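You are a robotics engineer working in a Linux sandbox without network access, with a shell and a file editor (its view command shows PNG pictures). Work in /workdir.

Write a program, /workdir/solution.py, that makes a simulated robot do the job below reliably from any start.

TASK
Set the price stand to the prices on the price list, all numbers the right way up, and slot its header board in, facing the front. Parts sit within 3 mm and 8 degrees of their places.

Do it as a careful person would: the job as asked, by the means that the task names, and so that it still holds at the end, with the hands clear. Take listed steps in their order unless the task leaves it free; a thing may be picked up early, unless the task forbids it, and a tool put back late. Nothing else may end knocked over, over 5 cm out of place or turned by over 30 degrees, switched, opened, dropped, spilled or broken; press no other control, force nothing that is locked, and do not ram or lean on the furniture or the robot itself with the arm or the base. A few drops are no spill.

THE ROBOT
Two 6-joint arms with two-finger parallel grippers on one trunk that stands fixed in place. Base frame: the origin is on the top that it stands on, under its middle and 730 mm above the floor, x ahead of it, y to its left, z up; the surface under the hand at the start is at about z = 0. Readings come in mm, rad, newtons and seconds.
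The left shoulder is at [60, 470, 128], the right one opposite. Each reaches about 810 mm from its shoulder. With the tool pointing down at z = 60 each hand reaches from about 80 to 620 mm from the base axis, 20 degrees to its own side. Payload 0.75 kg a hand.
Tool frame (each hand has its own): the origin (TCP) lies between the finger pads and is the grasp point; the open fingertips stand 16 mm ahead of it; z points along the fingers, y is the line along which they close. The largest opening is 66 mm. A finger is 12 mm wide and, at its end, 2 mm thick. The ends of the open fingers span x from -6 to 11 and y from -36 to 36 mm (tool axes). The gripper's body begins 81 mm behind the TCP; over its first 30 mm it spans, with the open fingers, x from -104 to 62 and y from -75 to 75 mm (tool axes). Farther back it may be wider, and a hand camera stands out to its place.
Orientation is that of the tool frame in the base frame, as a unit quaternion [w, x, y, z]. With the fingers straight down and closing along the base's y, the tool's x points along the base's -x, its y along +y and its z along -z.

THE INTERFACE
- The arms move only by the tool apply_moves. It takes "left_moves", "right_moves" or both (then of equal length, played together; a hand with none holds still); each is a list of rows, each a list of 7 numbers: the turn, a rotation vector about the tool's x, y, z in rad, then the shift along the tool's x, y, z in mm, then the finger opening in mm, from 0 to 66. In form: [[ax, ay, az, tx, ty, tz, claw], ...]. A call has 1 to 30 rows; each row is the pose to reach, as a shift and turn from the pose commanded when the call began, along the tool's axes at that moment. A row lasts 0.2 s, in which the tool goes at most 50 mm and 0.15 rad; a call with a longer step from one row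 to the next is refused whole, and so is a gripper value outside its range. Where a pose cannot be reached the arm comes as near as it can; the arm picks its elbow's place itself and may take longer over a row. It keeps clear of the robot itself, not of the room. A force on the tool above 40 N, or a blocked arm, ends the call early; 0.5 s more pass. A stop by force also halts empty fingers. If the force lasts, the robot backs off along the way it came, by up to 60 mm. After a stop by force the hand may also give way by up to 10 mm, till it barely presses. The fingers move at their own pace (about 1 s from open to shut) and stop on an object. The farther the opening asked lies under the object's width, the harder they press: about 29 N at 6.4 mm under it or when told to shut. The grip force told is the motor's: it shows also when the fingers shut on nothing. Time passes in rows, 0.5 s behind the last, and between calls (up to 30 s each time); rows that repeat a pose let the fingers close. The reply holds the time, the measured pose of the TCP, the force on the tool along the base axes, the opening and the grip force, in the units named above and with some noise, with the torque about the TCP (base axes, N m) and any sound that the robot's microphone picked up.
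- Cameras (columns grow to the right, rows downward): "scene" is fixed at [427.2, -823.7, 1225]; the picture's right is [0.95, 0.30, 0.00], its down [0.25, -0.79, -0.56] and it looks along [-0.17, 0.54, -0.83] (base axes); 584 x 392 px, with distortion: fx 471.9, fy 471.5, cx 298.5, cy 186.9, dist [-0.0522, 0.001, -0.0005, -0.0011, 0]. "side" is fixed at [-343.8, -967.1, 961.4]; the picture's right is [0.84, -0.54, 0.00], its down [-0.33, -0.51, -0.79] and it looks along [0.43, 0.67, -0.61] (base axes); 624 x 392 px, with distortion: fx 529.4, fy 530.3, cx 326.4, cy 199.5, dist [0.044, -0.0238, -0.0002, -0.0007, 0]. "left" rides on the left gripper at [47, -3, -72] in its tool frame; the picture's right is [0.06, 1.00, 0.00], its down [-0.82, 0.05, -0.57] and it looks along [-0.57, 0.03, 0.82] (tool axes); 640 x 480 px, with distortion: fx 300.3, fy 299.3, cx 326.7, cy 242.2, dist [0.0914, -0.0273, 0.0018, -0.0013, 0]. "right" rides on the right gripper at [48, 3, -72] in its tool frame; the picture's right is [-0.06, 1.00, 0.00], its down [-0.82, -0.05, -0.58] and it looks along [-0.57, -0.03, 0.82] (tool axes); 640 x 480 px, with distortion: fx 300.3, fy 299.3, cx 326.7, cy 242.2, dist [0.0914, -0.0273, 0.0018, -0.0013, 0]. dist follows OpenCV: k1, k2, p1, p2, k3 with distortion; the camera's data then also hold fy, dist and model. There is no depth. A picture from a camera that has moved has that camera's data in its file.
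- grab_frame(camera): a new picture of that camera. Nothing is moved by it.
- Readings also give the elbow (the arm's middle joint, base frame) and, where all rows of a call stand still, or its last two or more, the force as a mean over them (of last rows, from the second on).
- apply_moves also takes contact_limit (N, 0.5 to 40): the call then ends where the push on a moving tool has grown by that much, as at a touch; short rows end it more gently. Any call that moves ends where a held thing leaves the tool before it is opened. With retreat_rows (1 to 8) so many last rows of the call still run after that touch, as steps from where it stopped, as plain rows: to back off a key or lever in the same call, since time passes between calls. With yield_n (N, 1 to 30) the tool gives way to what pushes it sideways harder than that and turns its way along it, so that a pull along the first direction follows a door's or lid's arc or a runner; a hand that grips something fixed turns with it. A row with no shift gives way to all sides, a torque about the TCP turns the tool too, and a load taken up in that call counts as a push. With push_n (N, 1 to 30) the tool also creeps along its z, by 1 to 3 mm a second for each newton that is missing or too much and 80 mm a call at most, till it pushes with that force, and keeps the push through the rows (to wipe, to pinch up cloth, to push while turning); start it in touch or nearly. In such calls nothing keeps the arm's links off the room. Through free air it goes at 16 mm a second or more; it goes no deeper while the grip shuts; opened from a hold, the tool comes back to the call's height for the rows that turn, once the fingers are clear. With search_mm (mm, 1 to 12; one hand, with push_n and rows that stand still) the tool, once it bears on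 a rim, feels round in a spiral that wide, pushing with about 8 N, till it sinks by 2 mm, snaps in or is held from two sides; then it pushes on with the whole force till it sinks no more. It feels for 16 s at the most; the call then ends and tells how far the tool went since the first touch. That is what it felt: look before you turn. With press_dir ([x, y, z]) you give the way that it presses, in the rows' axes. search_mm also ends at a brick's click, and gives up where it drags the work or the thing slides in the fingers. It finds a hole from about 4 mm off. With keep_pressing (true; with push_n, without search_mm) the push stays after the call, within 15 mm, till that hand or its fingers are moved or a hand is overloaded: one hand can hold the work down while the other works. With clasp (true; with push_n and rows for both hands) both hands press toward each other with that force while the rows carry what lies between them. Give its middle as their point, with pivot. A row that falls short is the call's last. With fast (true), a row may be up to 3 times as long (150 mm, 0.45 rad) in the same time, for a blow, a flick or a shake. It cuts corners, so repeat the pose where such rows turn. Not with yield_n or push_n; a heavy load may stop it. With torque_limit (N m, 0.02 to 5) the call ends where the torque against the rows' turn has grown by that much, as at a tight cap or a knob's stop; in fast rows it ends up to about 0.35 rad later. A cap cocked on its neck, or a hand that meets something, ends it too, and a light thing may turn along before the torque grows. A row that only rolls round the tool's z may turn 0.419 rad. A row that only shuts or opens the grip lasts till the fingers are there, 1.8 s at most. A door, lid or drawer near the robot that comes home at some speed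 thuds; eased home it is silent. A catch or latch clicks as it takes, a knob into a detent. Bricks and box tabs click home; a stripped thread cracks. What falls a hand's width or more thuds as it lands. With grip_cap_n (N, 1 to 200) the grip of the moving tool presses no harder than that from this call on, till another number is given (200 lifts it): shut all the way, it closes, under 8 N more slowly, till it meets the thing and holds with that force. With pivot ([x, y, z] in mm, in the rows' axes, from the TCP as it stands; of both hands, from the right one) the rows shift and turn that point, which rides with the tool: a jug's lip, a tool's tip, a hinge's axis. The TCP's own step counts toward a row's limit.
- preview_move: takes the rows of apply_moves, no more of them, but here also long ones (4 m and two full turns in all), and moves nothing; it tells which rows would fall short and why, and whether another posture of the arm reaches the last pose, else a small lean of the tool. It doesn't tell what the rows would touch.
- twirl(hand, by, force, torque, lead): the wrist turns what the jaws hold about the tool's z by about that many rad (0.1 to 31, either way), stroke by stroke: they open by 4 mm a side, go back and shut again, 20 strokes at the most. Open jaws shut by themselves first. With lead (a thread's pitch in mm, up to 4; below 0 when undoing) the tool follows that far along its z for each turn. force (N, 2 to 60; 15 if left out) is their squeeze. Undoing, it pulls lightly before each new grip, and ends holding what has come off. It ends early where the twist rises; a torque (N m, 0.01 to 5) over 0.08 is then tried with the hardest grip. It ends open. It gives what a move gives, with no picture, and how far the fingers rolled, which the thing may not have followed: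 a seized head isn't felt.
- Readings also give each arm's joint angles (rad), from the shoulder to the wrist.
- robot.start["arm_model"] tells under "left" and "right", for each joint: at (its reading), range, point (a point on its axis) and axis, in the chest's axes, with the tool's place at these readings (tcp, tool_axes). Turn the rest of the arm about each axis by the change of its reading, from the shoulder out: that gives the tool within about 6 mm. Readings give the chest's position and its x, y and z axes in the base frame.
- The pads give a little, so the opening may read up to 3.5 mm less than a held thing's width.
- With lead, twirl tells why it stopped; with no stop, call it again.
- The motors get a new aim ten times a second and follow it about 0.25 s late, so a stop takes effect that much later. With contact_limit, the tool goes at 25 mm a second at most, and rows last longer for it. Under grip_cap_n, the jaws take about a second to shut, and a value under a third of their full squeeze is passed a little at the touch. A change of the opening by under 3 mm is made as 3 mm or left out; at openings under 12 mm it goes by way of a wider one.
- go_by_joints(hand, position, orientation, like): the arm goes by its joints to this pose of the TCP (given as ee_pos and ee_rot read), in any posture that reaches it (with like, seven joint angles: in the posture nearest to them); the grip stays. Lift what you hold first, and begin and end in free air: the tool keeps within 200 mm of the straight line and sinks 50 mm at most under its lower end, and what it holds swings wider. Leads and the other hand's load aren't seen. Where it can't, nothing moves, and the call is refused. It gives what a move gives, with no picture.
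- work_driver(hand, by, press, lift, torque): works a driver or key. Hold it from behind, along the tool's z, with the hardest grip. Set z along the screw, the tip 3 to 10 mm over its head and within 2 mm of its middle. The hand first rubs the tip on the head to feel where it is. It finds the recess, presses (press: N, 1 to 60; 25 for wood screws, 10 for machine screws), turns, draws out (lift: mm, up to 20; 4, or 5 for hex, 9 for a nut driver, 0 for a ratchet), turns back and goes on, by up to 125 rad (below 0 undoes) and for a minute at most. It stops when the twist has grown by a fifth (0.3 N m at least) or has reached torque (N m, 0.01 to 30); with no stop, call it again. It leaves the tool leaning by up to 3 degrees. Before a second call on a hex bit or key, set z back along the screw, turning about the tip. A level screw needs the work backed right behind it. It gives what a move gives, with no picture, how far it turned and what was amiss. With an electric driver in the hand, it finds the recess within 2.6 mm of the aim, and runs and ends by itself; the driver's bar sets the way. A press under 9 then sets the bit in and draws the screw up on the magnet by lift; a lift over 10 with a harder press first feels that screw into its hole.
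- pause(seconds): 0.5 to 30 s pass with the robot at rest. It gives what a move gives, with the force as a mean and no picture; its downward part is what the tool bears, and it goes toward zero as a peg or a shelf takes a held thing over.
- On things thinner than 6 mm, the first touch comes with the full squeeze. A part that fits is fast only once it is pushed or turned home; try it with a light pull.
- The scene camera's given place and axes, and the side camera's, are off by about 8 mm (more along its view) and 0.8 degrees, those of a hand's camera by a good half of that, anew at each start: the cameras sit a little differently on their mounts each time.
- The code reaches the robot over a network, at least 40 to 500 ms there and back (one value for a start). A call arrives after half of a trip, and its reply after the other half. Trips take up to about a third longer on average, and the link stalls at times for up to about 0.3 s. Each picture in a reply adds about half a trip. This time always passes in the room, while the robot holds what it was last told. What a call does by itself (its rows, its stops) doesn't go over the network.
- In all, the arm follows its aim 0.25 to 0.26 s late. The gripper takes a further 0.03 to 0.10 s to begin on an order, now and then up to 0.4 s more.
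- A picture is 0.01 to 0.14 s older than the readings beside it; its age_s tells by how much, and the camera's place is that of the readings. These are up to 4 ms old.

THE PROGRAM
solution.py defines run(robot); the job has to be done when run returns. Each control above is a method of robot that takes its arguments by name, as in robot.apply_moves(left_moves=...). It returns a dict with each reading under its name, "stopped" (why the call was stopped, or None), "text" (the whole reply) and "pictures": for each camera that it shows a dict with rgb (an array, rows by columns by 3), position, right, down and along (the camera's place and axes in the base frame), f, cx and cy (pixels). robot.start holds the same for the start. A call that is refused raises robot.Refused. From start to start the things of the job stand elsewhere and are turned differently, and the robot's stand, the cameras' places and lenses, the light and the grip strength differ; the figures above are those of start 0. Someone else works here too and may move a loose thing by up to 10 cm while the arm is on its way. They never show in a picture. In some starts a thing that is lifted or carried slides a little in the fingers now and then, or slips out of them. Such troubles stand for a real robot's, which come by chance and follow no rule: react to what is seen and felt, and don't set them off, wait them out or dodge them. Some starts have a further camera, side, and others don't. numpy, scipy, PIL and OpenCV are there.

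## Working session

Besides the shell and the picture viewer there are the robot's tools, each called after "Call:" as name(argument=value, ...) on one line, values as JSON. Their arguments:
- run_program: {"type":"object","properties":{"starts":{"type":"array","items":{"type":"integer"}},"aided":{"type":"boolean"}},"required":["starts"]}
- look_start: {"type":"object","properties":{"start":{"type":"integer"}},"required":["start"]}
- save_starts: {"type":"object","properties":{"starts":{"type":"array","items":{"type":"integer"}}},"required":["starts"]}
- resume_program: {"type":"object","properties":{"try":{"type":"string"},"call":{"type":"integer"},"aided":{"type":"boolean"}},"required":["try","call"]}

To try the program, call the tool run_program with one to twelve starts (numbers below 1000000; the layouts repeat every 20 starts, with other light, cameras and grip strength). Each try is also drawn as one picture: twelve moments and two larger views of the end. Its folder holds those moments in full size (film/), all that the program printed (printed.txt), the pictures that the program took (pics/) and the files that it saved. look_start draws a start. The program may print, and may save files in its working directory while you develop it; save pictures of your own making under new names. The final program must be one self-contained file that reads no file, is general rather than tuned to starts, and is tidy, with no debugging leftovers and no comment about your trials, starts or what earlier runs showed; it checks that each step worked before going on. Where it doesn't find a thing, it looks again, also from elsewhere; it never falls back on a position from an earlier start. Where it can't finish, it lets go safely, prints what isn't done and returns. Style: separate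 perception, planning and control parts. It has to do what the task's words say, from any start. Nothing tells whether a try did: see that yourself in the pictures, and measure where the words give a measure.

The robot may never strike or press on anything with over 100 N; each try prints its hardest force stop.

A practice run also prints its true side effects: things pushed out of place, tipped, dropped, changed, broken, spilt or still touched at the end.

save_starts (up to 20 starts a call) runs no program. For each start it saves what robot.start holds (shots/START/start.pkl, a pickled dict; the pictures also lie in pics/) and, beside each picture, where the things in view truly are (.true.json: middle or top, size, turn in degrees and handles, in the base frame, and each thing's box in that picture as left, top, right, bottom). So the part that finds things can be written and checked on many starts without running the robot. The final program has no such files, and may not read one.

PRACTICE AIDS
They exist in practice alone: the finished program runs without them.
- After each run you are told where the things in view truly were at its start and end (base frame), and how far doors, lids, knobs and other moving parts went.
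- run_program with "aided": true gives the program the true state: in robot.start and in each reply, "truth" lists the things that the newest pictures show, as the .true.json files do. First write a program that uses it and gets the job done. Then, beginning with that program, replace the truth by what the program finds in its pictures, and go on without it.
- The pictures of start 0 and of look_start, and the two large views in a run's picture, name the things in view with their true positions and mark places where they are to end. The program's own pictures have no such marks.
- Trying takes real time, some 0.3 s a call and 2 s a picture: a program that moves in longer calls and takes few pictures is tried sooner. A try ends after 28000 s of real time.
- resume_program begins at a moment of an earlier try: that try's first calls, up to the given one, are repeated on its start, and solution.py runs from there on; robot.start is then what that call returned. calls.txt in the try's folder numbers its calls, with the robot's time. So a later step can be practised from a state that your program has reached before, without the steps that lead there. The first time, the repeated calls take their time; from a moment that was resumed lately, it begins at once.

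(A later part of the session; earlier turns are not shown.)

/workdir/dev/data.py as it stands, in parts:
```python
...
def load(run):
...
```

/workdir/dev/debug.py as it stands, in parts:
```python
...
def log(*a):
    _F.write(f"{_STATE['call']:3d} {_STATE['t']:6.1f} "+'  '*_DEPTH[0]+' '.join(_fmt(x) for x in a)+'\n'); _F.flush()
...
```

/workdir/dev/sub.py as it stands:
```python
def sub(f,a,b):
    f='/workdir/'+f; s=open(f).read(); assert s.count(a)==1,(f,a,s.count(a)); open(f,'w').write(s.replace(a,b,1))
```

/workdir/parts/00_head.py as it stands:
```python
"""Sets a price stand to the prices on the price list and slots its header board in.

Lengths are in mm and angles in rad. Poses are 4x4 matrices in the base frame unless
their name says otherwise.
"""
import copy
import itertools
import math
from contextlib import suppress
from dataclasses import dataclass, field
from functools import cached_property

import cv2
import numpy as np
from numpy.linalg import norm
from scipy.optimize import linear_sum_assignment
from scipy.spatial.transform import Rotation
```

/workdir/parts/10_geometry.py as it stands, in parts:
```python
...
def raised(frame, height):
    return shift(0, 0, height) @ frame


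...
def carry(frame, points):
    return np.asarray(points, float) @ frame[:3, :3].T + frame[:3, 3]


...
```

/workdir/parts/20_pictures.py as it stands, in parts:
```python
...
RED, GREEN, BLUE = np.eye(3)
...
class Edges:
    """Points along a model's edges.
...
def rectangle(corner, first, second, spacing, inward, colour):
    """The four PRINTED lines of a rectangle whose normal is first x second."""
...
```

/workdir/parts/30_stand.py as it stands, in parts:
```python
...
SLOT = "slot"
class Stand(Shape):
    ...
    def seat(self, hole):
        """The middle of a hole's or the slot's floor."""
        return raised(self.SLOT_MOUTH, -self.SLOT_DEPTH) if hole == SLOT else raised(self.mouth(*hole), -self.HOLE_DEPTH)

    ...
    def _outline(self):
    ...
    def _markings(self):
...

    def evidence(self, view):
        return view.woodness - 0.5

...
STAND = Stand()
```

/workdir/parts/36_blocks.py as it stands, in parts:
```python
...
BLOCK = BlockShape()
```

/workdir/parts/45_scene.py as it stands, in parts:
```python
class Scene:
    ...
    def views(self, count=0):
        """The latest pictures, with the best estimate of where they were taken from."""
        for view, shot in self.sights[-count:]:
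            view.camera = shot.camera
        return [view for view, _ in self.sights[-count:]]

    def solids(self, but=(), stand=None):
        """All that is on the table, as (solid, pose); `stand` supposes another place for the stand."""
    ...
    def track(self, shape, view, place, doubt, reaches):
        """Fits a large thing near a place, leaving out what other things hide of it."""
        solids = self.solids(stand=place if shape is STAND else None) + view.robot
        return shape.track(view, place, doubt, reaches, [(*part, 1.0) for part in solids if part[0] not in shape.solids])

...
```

View /workdir/v/a.png

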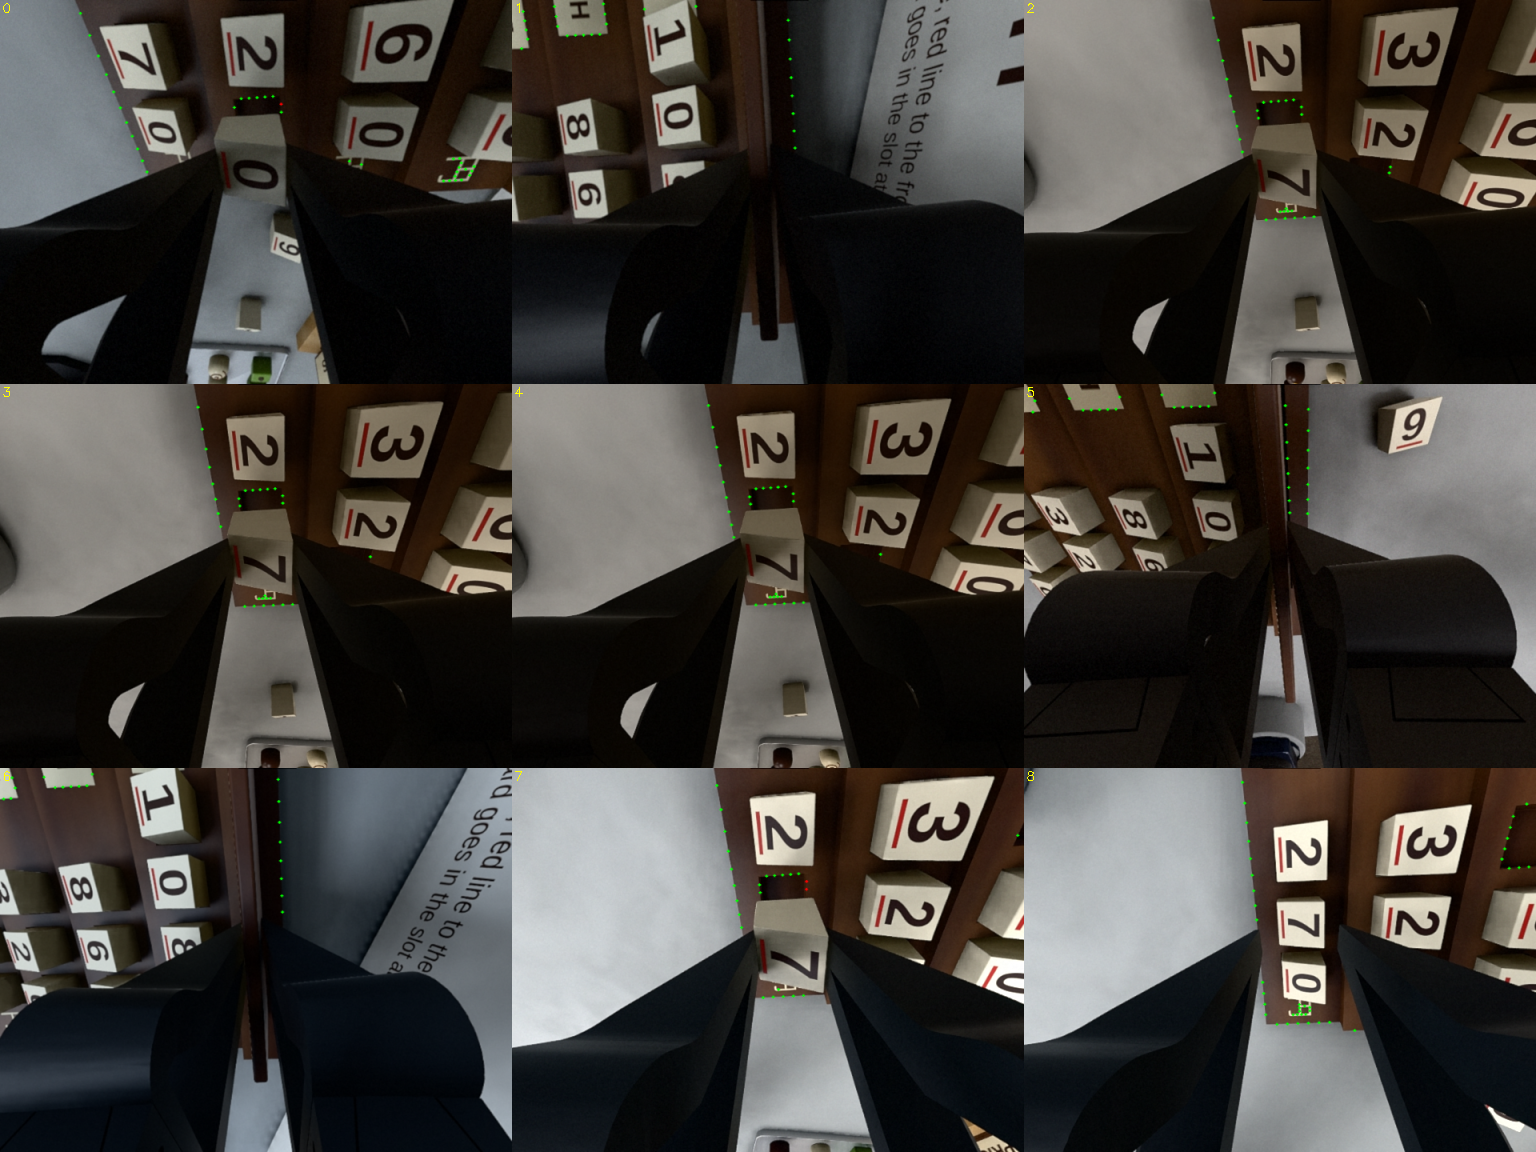

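```bash
cd /workdir/dev && python3 - <<'E'
from sub import sub
sub('parts/30_stand.py','''    def evidence(self, view):
        return view.woodness''','''    @cache
    def filled(self, holes):
        """The stand with blocks in some holes: their tops make up for the marks they hide."""
        stand, tops = copy.copy(self), [carry(self.seat(hole), BLOCK.solid.corners[4:]) for hole in holes - {SLOT}]
        stand.edges = Edges(self._outline() + self._markings()
                            + [line for a, b, _, d in tops for line in rectangle(a, b - a, d - a, 8, 1, GREEN)])
        return stand

    def evidence(self, view):
        return view.woodness''')
sub('parts/00_head.py','import cached_property','import cache, cached_property')
sub('parts/45_scene.py','''        solids = self.solids(stand=place if shape is STAND else None) + view.robot
        return shape.track(view, place, doubt, reaches, [(*part, 1.0) for part in solids if part[0] not in shape.solids])''','''        screens = [(solid, raised(where, -1.4) if solid is BLOCK.solid else where, 1.0)
                   for solid, where in self.solids(stand=place if shape is STAND else None) + view.robot
                   if solid not in shape.solids]
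        return (STAND.filled(frozenset(self.seated)) if shape is STAND else shape).track(view, place, doubt, reaches, screens)''')
E
awk '$1>=340 && $1<=443' ../runs/016_start205/log.txt | grep -v -e 'clear way' -e look_at | head -125 | grep -v '^[0-9]* *[0-9.]*     *\. follow' | sed 's/slip.*//' | cut -c1-150 | awk '/PIC/{printf "%s",$0; next} {print}' | sed 's/  */ /g'
```

```text
341 949.4 . follow r P(207.5,41.1,79.0 yaw97.7 tilt179.4) err [-0.7, -0.5, -1.6] 0.25 F [-4.0, -14.0, -2.0] w 20.80
342 949.4 PIC 76 right342 949.4 sees 
342 949.4 block track 7 Fit(67/69 P(-0.0,-23.8,113.4 yaw85.2 tilt143.8)) [0.5, 0.7, 0.1, -0.1, 0.2, -4.7] 0.87
342 949.4 < measure_load right = True P(1.9,0.3,36.1 yaw-180.0 tilt178.8) 
342 949.4 > locate price stand [286.0, 92.7, 0.5]
342 949.4 > search [286.0, 92.7, 0.5] function
346 964.7 PIC 77 left346 964.7 sees price stand 9 0 
346 964.7 < search = True 
346 964.7 < locate = None 
347 970.9 . follow l P(285.0,400.0,210.0 yaw90.0 tilt180.0) err [-0.1, 0.0, 3.3] 0.08 F [6.0, -4.0, 3.0] w 65.80
349 980.4 . follow r P(207.5,41.4,83.7 yaw97.6 tilt178.6) err [-0.9, 0.2, -0.6] 0.13 F [-4.0, -15.0, -2.0] w 20.80
350 980.4 PIC 78 right350 980.4 sees 
350 980.4 block track 7 Fit(67/70 P(0.0,-23.8,113.5 yaw85.1 tilt144.0)) [0.2, -0.2, 0.1, 0.1, 0.1, -0.1] 0.86
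350 980.4 < measure_load right = True P(1.8,0.4,36.1 yaw180.0 tilt178.7) 
350 980.4 > locate price stand [286.0, 92.7, 0.5]
350 980.4 > search [286.0, 92.7, 0.5] function
354 995.6 PIC 79 left354 995.6 sees price stand 9 0 
354 995.6 < search = True 
354 995.6 < locate = None 
355 1001.9 . follow l P(285.0,400.0,210.0 yaw90.0 tilt180.0) err [-0.4, -0.1, 0.4] 0.12 F [6.0, -4.0, 4.0] w 65.80
356 1007.8 STOPPED apply_moves stopped in row 24 (right hand): the held thing left the tool; the commanded pose is now the measured one
356 1007.8 REMARK stopped in row 24 (right hand): the held thing left the tool; the commanded pose is now the measured one
357 1009.6 !!! Dropped
358 1012.2 . follow r P(254.9,-122.4,186.2 yaw150.0 tilt170.0) err [-0.7, 0.8, 0.3] 1.12 F [-1.0, 1.0, -4.0] w 65.50
361 1014.4 PIC 80 right361 1014.4 sees price stand header board 1 0 0 
361 1014.4 < choose = [<0 P(366.3,-209.4,-0.0 yaw-65.0 tilt0.0)> [1 0] T(G(R P(2.4,0.0,31.5 yaw180.0 tilt180.0) o42 c0.03) o34 c0.18 via None)] 
361 1014.4 > take <0 P(366.3,-209.4,-0.0 yaw-65.0 tilt0.0)> G(R P(2.4,0.0,31.5 yaw180.0 tilt180.0) o42 c0.03)
362 1019.5 . follow r P(367.2,-211.6,75.5 yaw115.0 tilt180.0) err [-0.0, 0.6, -2.1] 0.19 F [0.0, 0.0, 4.0] w 41.50
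363 1019.5 PIC 81 right363 1019.5 sees 0 
364 1022.2 . follow r P(367.4,-211.3,61.5 yaw115.1 tilt180.0) err [2.2, -0.3, -1.0] 0.44 F [1.0, 0.0, 5.0] w 41.50
365 1024.0 . steer r P(367.4,-211.3,51.5 yaw115.1 tilt180.0) err [-1.3, 0.3, 0.3] 0.35 F [1.0, -0.0, 4.0] w 41.50
366 1026.0 . steer r P(367.4,-211.3,31.5 yaw115.1 tilt180.0) err [-0.6, 1.1, 0.2] 0.35 F [0.0, 2.0, 2.0] w 41.50
368 1029.9 . follow r P(366.1,-210.8,55.9 yaw115.2 tilt179.8) err [-0.2, -0.2, -0.9] 0.32 F [1.0, 2.0, -6.0] w 20.80
368 1029.9 < take = None 
368 1029.9 > insert right [1 0]
369 1034.3 . follow r P(258.8,17.2,87.5 yaw97.8 tilt179.9) err [0.6, -0.0, -0.5] 0.29 F [-4.0, -10.0, -0.0] w 20.80
370 1034.3 PIC 82 right370 1034.3 sees price stand 
370 1034.3 block track 0 Fit(67/71 P(-0.3,-20.4,108.9 yaw85.3 tilt144.6)) [0.3, 0.0, 0.1, -0.2, 0.0, 0.6] 0.90
370 1034.3 < measure_load right = True P(1.7,0.0,30.4 yaw-179.9 tilt179.8) 
371 1037.0 . follow r P(259.1,17.0,71.0 yaw97.7 tilt179.6) err [0.0, 0.9, -0.6] 0.22 F [0.0, 1.0, 4.0] w 20.80
372 1038.8 . steer r P(259.1,17.0,61.0 yaw97.7 tilt179.6) err [-0.2, -0.1, -1.3] 0.23 F [2.0, 2.0, 4.0] w 20.80
373 1040.5 . steer r P(259.1,17.0,51.0 yaw97.7 tilt179.6) err [-0.3, 0.1, 0.9] 0.32 F [-0.0, 2.0, 3.0] w 20.80
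373 1040.5 < feel_down P(259.1,17.0,51.0 yaw97.7 tilt179.6) [2.50 4] = True 
374 1042.3 . steer r P(258.8,17.2,48.0 yaw97.9 tilt179.8) err [0.1, -0.0, -0.1] 0.06 F [1.0, 2.0, 5.0] w 20.80
374 1042.3 < feel_down P(258.8,17.2,48.0 yaw97.9 tilt179.8) [2.50] = True 
376 1047.2 . follow r P(258.5,17.2,92.9 yaw97.9 tilt179.6) err [0.0, -0.3, -0.6] 0.34 F [0.0, 4.0, -4.0] w 28.80
377 1047.2 PIC 83 right377 1047.2 sees price stand 
377 1047.2 block track 0 Fit(87/89 P(0.8,-46.1,144.6 yaw85.3 tilt144.0)) [0.8, 0.4, 0.1, -0.3, -0.1, -0.5] 0.99
377 1047.2 < block_in_hole [1 0] 0 = True 
377 1047.2 < insert = None 
377 1047.2 < choose = [<0 P(420.9,-96.6,-0.1 yaw-106.5 tilt0.2)> [0 0] T(G(R P(2.4,0.0,31.5 yaw180.0 tilt180.0) o42 c0.03) o34 c0.17 via None)] 
377 1047.2 > take <0 P(420.9,-96.6,-0.1 yaw-106.5 tilt0.2)> G(R P(2.4,0.0,31.5 yaw180.0 tilt180.0) o42 c0.03)
378 1052.0 . follow r P(420.2,-98.9,75.4 yaw73.5 tilt179.8) err [0.5, -1.3, -0.5] 0.18 F [-10.0, -10.0, -1.0] w 41.90
379 1052.0 PIC 84 right379 1052.0 sees 9 0 
380 1054.7 . follow r P(419.9,-99.0,61.4 yaw73.4 tilt179.8) err [0.7, -1.5, -1.6] 0.32 F [1.0, 1.0, 3.0] w 41.90
381 1056.4 . steer r P(419.9,-99.0,51.4 yaw73.4 tilt179.8) err [0.5, 0.5, 0.5] 0.62 F [1.0, 0.0, 3.0] w 41.90
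382 1058.4 . steer r P(419.9,-99.0,31.4 yaw73.4 tilt179.8) err [-1.4, -0.1, -2.2] 0.68 F [1.0, -0.0, 4.0] w 41.90
384 1062.3 . follow r P(417.6,-99.8,53.7 yaw72.7 tilt179.6) err [-0.5, -0.2, -1.7] 0.52 F [1.0, 1.0, -5.0] w 20.80
384 1062.3 < take = None 
384 1062.3 > insert right [0 0]
385 1067.1 . follow r P(211.5,8.6,76.3 yaw97.0 tilt179.6) err [-1.6, 0.1, -1.0] 0.23 F [1.0, 1.0, 4.0] w 20.80
386 1067.1 PIC 85 right386 1067.1 sees price stand 
386 1067.1 block track 0 Fit(68/70 P(-0.4,-21.6,108.2 yaw85.1 tilt145.8)) [0.2, -1.4, -0.5, 0.8, 0.0, -1.8] 0.94
386 1067.1 < measure_load right = True P(3.2,0.0,30.6 yaw179.9 tilt178.9) 
387 1069.8 . follow r P(211.6,8.6,62.0 yaw97.6 tilt179.0) err [-1.2, 0.4, -1.3] 0.30 F [0.0, 1.0, 3.0] w 20.80
388 1071.5 . steer r P(211.6,8.6,52.0 yaw97.6 tilt179.0) err [0.2, -0.1, -1.1] 0.30 F [-1.0, 2.0, 3.0] w 20.80
389 1073.3 . steer r P(211.6,8.6,42.0 yaw97.6 tilt179.0) err [0.0, 0.0, -0.3] 0.27 F [-0.0, 1.0, 4.0] w 20.80
389 1073.3 < feel_down P(211.6,8.6,42.0 yaw97.6 tilt179.0) [2.50 4] = True 
390 1075.1 . steer r P(211.7,8.6,39.0 yaw97.7 tilt178.8) err [0.1, 0.1, 0.3] 0.01 F [-0.0, 1.0, 4.0] w 20.80
390 1075.1 < feel_down P(211.7,8.6,39.0 yaw97.7 tilt178.8) [2.50] = True 
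392 1079.9 . follow r P(211.9,9.4,84.0 yaw97.7 tilt178.6) err [0.3, 0.1, -0.6] 0.35 F [1.0, 0.0, -5.0] w 28.80
393 1079.9 PIC 86 right393 1079.9 sees price stand 
393 1079.9 block track 0 Fit(85/89 P(-0.4,-46.2,145.0 yaw86.0 tilt145.8)) [0.0, -0.2, -0.5, -0.3, -0.1, -0.4] 0.99
393 1079.9 < block_in_hole [0 0] 0 = True 
393 1079.9 < insert = None 
393 1079.9 < choose = [<1 P(245.6,-168.9,-0.0 yaw-5.7 tilt0.0)> [3 3] T(G(R P(2.4,0.0,31.5 yaw180.0 tilt180.0) o42 c0.03) o34 c0.68 via P(120.0,-64.0,
393 1079.9 > take <1 P(245.6,-168.9,-0.0 yaw-5.7 tilt0.0)> G(R P(2.4,0.0,31.5 yaw180.0 tilt180.0) o42 c0.03)
394 1085.5 . follow r P(248.0,-169.2,75.5 yaw174.3 tilt180.0) err [0.2, -0.1, -0.1] 0.16 F [4.0, 10.0, -1.0] w 41.90
395 1085.5 PIC 87 right395 1085.5 sees 1 
396 1088.2 . follow r P(248.0,-169.1,61.4 yaw174.1 tilt179.9) err [0.9, -0.2, 0.3] 0.26 F [2.0, 1.0, 4.0] w 41.90
397 1090.0 . steer r P(248.0,-169.1,51.4 yaw174.1 tilt179.9) err [-0.2, 0.5, -0.5] 0.21 F [1.0, 0.0, 3.0] w 41.90
398 1091.9 . steer r P(248.0,-169.1,31.4 yaw174.1 tilt179.9) err [-1.0, -0.2, -0.4] 0.21 F [0.0, 1.0, 4.0] w 41.90
400 1095.8 . follow r P(246.9,-169.4,55.6 yaw174.2 tilt179.7) err [0.3, -0.2, -0.2] 0.20 F [-1.0, 1.0, -6.0] w 20.80
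400 1095.8 < take = None 
400 1095.8 > set_down right P(120.0,-64.0,0.0 yaw-45.0 tilt0.0)
401 1099.7 . follow r P(121.0,-64.9,70.7 yaw135.0 tilt179.8) err [0.2, 0.9, -1.1] 0.22 F [-0.0, -8.0, -1.0] w 20.80
402 1099.7 PIC 88 right402 1099.7 sees 
402 1099.7 block track 1 Fit(59/60 P(-0.7,-20.4,109.8 yaw85.3 tilt143.9)) [-0.7, 0.7, -0.1, 0.1, -0.4, -0.4] 0.92
402 1099.7 < measure_load right = True P(1.3,-0.4,31.2 yaw-179.9 tilt179.0) 
403 1102.2 . follow r P(120.7,-64.5,38.2 yaw135.1 tilt179.0) err [0.1, 0.6, -0.9] 0.24 F [0.0, -1.0, 4.0] w 20.80
404 1104.0 . steer r P(120.7,-64.5,30.7 yaw135.1 tilt179.0) err [-0.1, -0.2, -0.2] 0.22 F [-0.0, 0.0, 6.0] w 20.80
406 1109.2 . follow r P(120.6,-65.4,75.6 yaw135.1 tilt179.2) err [-0.1, -0.0, 0.6] 0.22 F [-0.0, 1.0, -5.0] w 33.80
407 1109.2 PIC 89 right407 1109.2 sees 1 
407 1109.2 < set_down = None 
407 1109.2 < choose = [<1 P(119.5,-64.6,-0.0 yaw-45.2 tilt0.0)> [3 3] T(G(L P(2.4,0.0,31.5 yaw180.0 tilt180.0) o42 c0.10) o29 c0.46 via None)] 
407 1109.2 > take <1 P(119.5,-64.6,-0.0 yaw-45.2 tilt0.0)> G(L P(2.4,0.0,31.5 yaw180.0 tilt180.0) o42 c0.10)
409 1118.4 . follow r P(285.0,-400.0,210.0 yaw-90.0 tilt180.0) err [-0.5, 1.1, 0.4] 0.23 F [-6.0, 0.0, -4.0] w 33.80
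411 1126.2 . follow l P(121.2,-66.3,75.5 yaw134.8 tilt180.0) err [1.3, -0.4, -2.9] 0.62 F [-2.0, 18.0, -2.0] w 41.90
412 1126.2 PIC 90 left412 1126.2 sees 1 
413 1128.8 . follow l P(121.2,-66.1,61.5 yaw134.9 tilt179.9) err [-0.2, -2.1, -1.3] 0.04 F [1.0, -2.0, 4.0] w 41.90
414 1130.5 . steer l P(121.2,-66.1,51.5 yaw134.9 tilt179.9) err [0.3, -0.1, -0.7] 0.16 F [-0.0, -3.0, 3.0] w 41.90
415 1132.7 . steer l P(121.2,-66.1,31.5 yaw134.9 tilt179.9) err [0.7, 1.4, -5.3] 0.32 F [0.0, -2.0, 3.0] w 41.90
417 1136.8 . follow l P(121.9,-64.8,71.2 yaw134.6 tilt179.8) err [0.1, -0.4, -2.1] 0.40 F [-0.0, 1.0, -6.0] w 41.90
417 1136.8 !!! Setback the block wasn't gripped
419 1144.6 . follow l P(285.0,400.0,210.0 yaw90.0 tilt180.0) err [2.5, -2.3, 2.2] 0.20 F [-3.0, -1.0, -6.0] w 41.90
420 1150.2 . follow r P(143.2,-53.2,186.2 yaw-150.0 tilt170.0) err [1.6, -0.8, -1.0] 0.24 F [-3.0, -11.0, -4.0] w 65.80
```

```bash
cd /workdir/dev && cat > lg.sh <<'E'
#!/bin/bash
# lg.sh RUN from to [grep]
awk -v a=$2 -v b=$3 '$1>=a && $1<=b' /workdir/runs/$1/log.txt | sed 's/slip \[.*//' | awk '/PIC/{p=$3" "$4" "$5; next} {$2=p; p=""; print}' | uniq | grep -E "${4:-.}" | cut -c1-${5:-140}
E
chmod +x lg.sh; ./lg.sh 016_start205 425 475 'follow|steer|PIC|!!!' | uniq | head -50; python3 - <<'E'
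import pickle
D=pickle.load(open('/workdir/runs/016_start205/views.pkl','rb'))
last={}
for i,d in enumerate(D['views']):
    for t in d['truth'] or []:
        if 'bonbon' in t['name'] or 'seven' in t['name'] and i>79:
            k=str(t)
            if last.get(t['name'])!=k: print(i,d['call'],k)
            last[t['name']]=k
E
```

```text
425 PIC 92 left sees 1
426  . follow l P(121.9,-67.4,61.0 yaw134.9 tilt172.5) err [-0.6, -2.7, -0.8] 0.25 F [2.0, -4.0, 4.0] w 41.90
427  . steer l P(121.9,-67.4,51.0 yaw134.9 tilt172.5) err [-0.5, 1.6, -4.4] 1.04 F [1.0, -13.0, 2.0] w 41.90
428  . steer l P(121.9,-67.4,31.0 yaw134.9 tilt172.5) err [0.3, 1.1, -3.4] 0.89 F [-1.0, -1.0, 3.0] w 41.90
430  . follow l P(122.2,-66.2,72.6 yaw134.0 tilt172.5) err [0.4, -1.3, 2.0] 0.10 F [-1.0, 3.0, -4.0] w 41.90
430  !!! Setback the block wasn't gripped
432  . follow l P(285.0,400.0,210.0 yaw90.0 tilt180.0) err [0.9, -1.5, 0.8] 0.38 F [-0.0, -2.0, -4.0] w 41.90
433  . follow r P(143.7,-55.5,186.2 yaw-150.0 tilt170.0) err [-0.8, 0.4, -0.5] 0.28 F [-3.0, -10.0, -4.0] w 65.80
434 PIC 93 right sees price stand 1 9
435  . follow r P(285.0,-400.0,210.0 yaw-90.0 tilt180.0) err [-0.5, 0.6, 1.2] 0.50 F [1.0, 1.0, -4.0] w 65.80
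437  . follow l P(119.8,-65.4,75.7 yaw134.9 tilt172.5) err [2.3, -0.2, -2.2] 0.66 F [-1.0, 16.0, -1.0] w 41.90
438 PIC 94 left sees 1
439  . follow l P(119.8,-65.4,61.7 yaw135.0 tilt172.4) err [1.7, -1.7, -1.7] 0.26 F [0.0, -2.0, 4.0] w 28.80
440  . steer l P(119.8,-65.4,51.7 yaw135.0 tilt172.4) err [-0.0, -0.4, -1.0] 0.31 F [2.0, -2.0, 4.0] w 28.80
441  . steer l P(119.8,-65.4,31.7 yaw135.0 tilt172.4) err [-0.6, 0.9, -3.6] 0.51 F [-0.0, -3.0, 4.0] w 28.80
443  . follow l P(119.2,-64.5,73.1 yaw134.5 tilt172.6) err [0.4, -0.2, -2.9] 0.51 F [-1.0, 1.0, -6.0] w 28.80
443  !!! Setback the block wasn't gripped
443  !!! Setback there is no clear way
444  . follow l P(268.3,-117.4,176.4 yaw-150.0 tilt153.2) err [3.8, -2.3, -4.3] 0.46 F [-8.0, 18.0, -6.0] w 65.80
445 PIC 95 left sees price stand header board 9
447  . follow l P(285.0,400.0,210.0 yaw90.0 tilt180.0) err [0.5, -2.1, 0.8] 0.30 F [6.0, -3.0, 2.0] w 65.80
448  . follow r P(120.2,-165.7,187.2 yaw-90.0 tilt170.0) err [1.0, 0.5, 0.7] 0.17 F [-1.0, -9.0, -3.0] w 65.80
449 PIC 96 right sees price stand 1
450  . follow r P(450.2,-165.7,187.2 yaw-90.0 tilt170.0) err [-0.5, -0.2, 0.2] 0.15 F [-14.0, -12.0, -6.0] w 65.80
451 PIC 97 right sees price stand
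452  . follow r P(265.7,0.2,187.2 yaw0.0 tilt170.0) err [0.6, 1.6, -1.1] 0.28 F [-4.0, -12.0, -4.0] w 65.80
453 PIC 98 right sees price stand 9
455  . follow r P(140.9,-12.3,187.2 yaw150.0 tilt170.0) err [0.2, 0.4, 0.0] 0.13 F [5.0, 12.0, 4.0] w 65.80
456 PIC 99 right sees price stand 1 9
457  . follow r P(449.8,-68.0,175.1 yaw90.0 tilt155.0) err [-0.6, -1.3, -1.7] 0.45 F [-11.0, -8.0, -3.0] w 65.80
458 PIC 100 right sees price stand header board
460  . follow r P(285.0,-400.0,210.0 yaw-90.0 tilt180.0) err [-0.2, -0.2, 0.9] 0.26 F [5.0, 3.0, 2.0] w 65.80
461  . follow l P(288.3,169.7,192.2 yaw90.0 tilt170.0) err [1.0, -1.2, -1.4] 0.22 F [-5.0, 9.0, -4.0] w 65.80
462 PIC 101 left sees price stand
463  . follow l P(118.3,169.7,192.2 yaw90.0 tilt170.0) err [2.2, -1.0, -0.2] 0.12 F [3.0, -10.0, 2.0] w 65.80
464 PIC 102 left sees price stand
465  . follow l P(448.3,169.7,192.2 yaw90.0 tilt170.0) err [1.9, -1.2, -2.6] 0.24 F [-15.0, 12.0, -7.0] w 65.80
466 PIC 103 left sees price stand header board
467  . follow l P(288.3,359.7,192.2 yaw90.0 tilt170.0) err [2.9, -2.0, 0.8] 0.50 F [6.0, -7.0, 3.0] w 65.80
468 PIC 104 left sees price stand 5 4
469  . follow l P(118.3,359.7,192.2 yaw90.0 tilt170.0) err [2.2, -0.9, 1.6] 0.27 F [4.0, -3.0, 3.0] w 65.80
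470 PIC 105 left sees price stand 4
471  . follow l P(448.3,359.7,192.2 yaw90.0 tilt170.0) err [2.5, -2.4, -1.0] 0.43 F [-11.0, 3.0, -4.0] w 65.80
472 PIC 106 left sees price stand 4
472  !!! Stuck a block is missing or out of reach
473  . follow l P(285.0,400.0,210.0 yaw90.0 tilt180.0) err [1.8, -2.5, 0.3] 0.52 F [6.0, -4.0, 3.0] w 65.80
0 7 {'name': 'heart bonbon', 'centre': [299.0, -423.0, 14.0], 'size': [28.0, 22.0, 20.0], 'yaw': -87.0, 'tilt': 0, 'foot_top_z': [4.0, 24.0]}
1 9 {'name': 'white bonbon', 'centre': [300.0, -311.0, 14.0], 'size': [27.0, 27.0, 21.0], 'yaw': -81.0, 'tilt': 0, 'foot_top_z': [4.0, 25.0]}
53 245 {'name': 'white bonbon', 'centre': [308.0, -309.0, 12.0], 'size': [27.0, 27.0, 21.0], 'yaw': -81.0, 'tilt': 4, 'foot_top_z': [1.0, 24.0]}
56 259 {'name': 'heart bonbon', 'centre': [300.0, -423.0, 14.0], 'size': [28.0, 22.0, 20.0], 'yaw': -87.0, 'tilt': 0, 'foot_top_z': [4.0, 24.0]}
67 302 {'name': 'white bonbon', 'centre': [309.0, -309.0, 12.0], 'size': [27.0, 27.0, 21.0], 'yaw': -81.0, 'tilt': 4, 'foot_top_z': [1.0, 24.0]}
68 308 {'name': 'white bonbon', 'centre': [309.0, -308.0, 12.0], 'size': [27.0, 27.0, 21.0], 'yaw': -81.0, 'tilt': 4, 'foot_top_z': [1.0, 24.0]}
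71 322 {'name': 'heart bonbon', 'centre': [300.0, -422.0, 14.0], 'size': [28.0, 22.0, 20.0], 'yaw': -87.0, 'tilt': 0, 'foot_top_z': [4.0, 24.0]}
80 361 {'name': 'number seven block', 'centre': [198.0, -83.0, 11.0], 'size': [22.0, 22.0, 32.0], 'yaw': -99.0, 'tilt': 90, 'foot_top_z': [0.0, 22.0]}
81 363 {'name': 'matcha bonbon', 'centre': [357.0, -311.0, 14.0], 'size': [25.0, 25.0, 20.0], 'yaw': -91.0, 'tilt': 0, 'foot_top_z': [4.0, 24.0]}
87 395 {'name': 'dark bonbon', 'centre': [245.0, -310.0, 14.0], 'size': [27.0, 27.0, 21.0], 'yaw': -92.0, 'tilt': 0, 'foot_top_z': [4.0, 25.0]}
```

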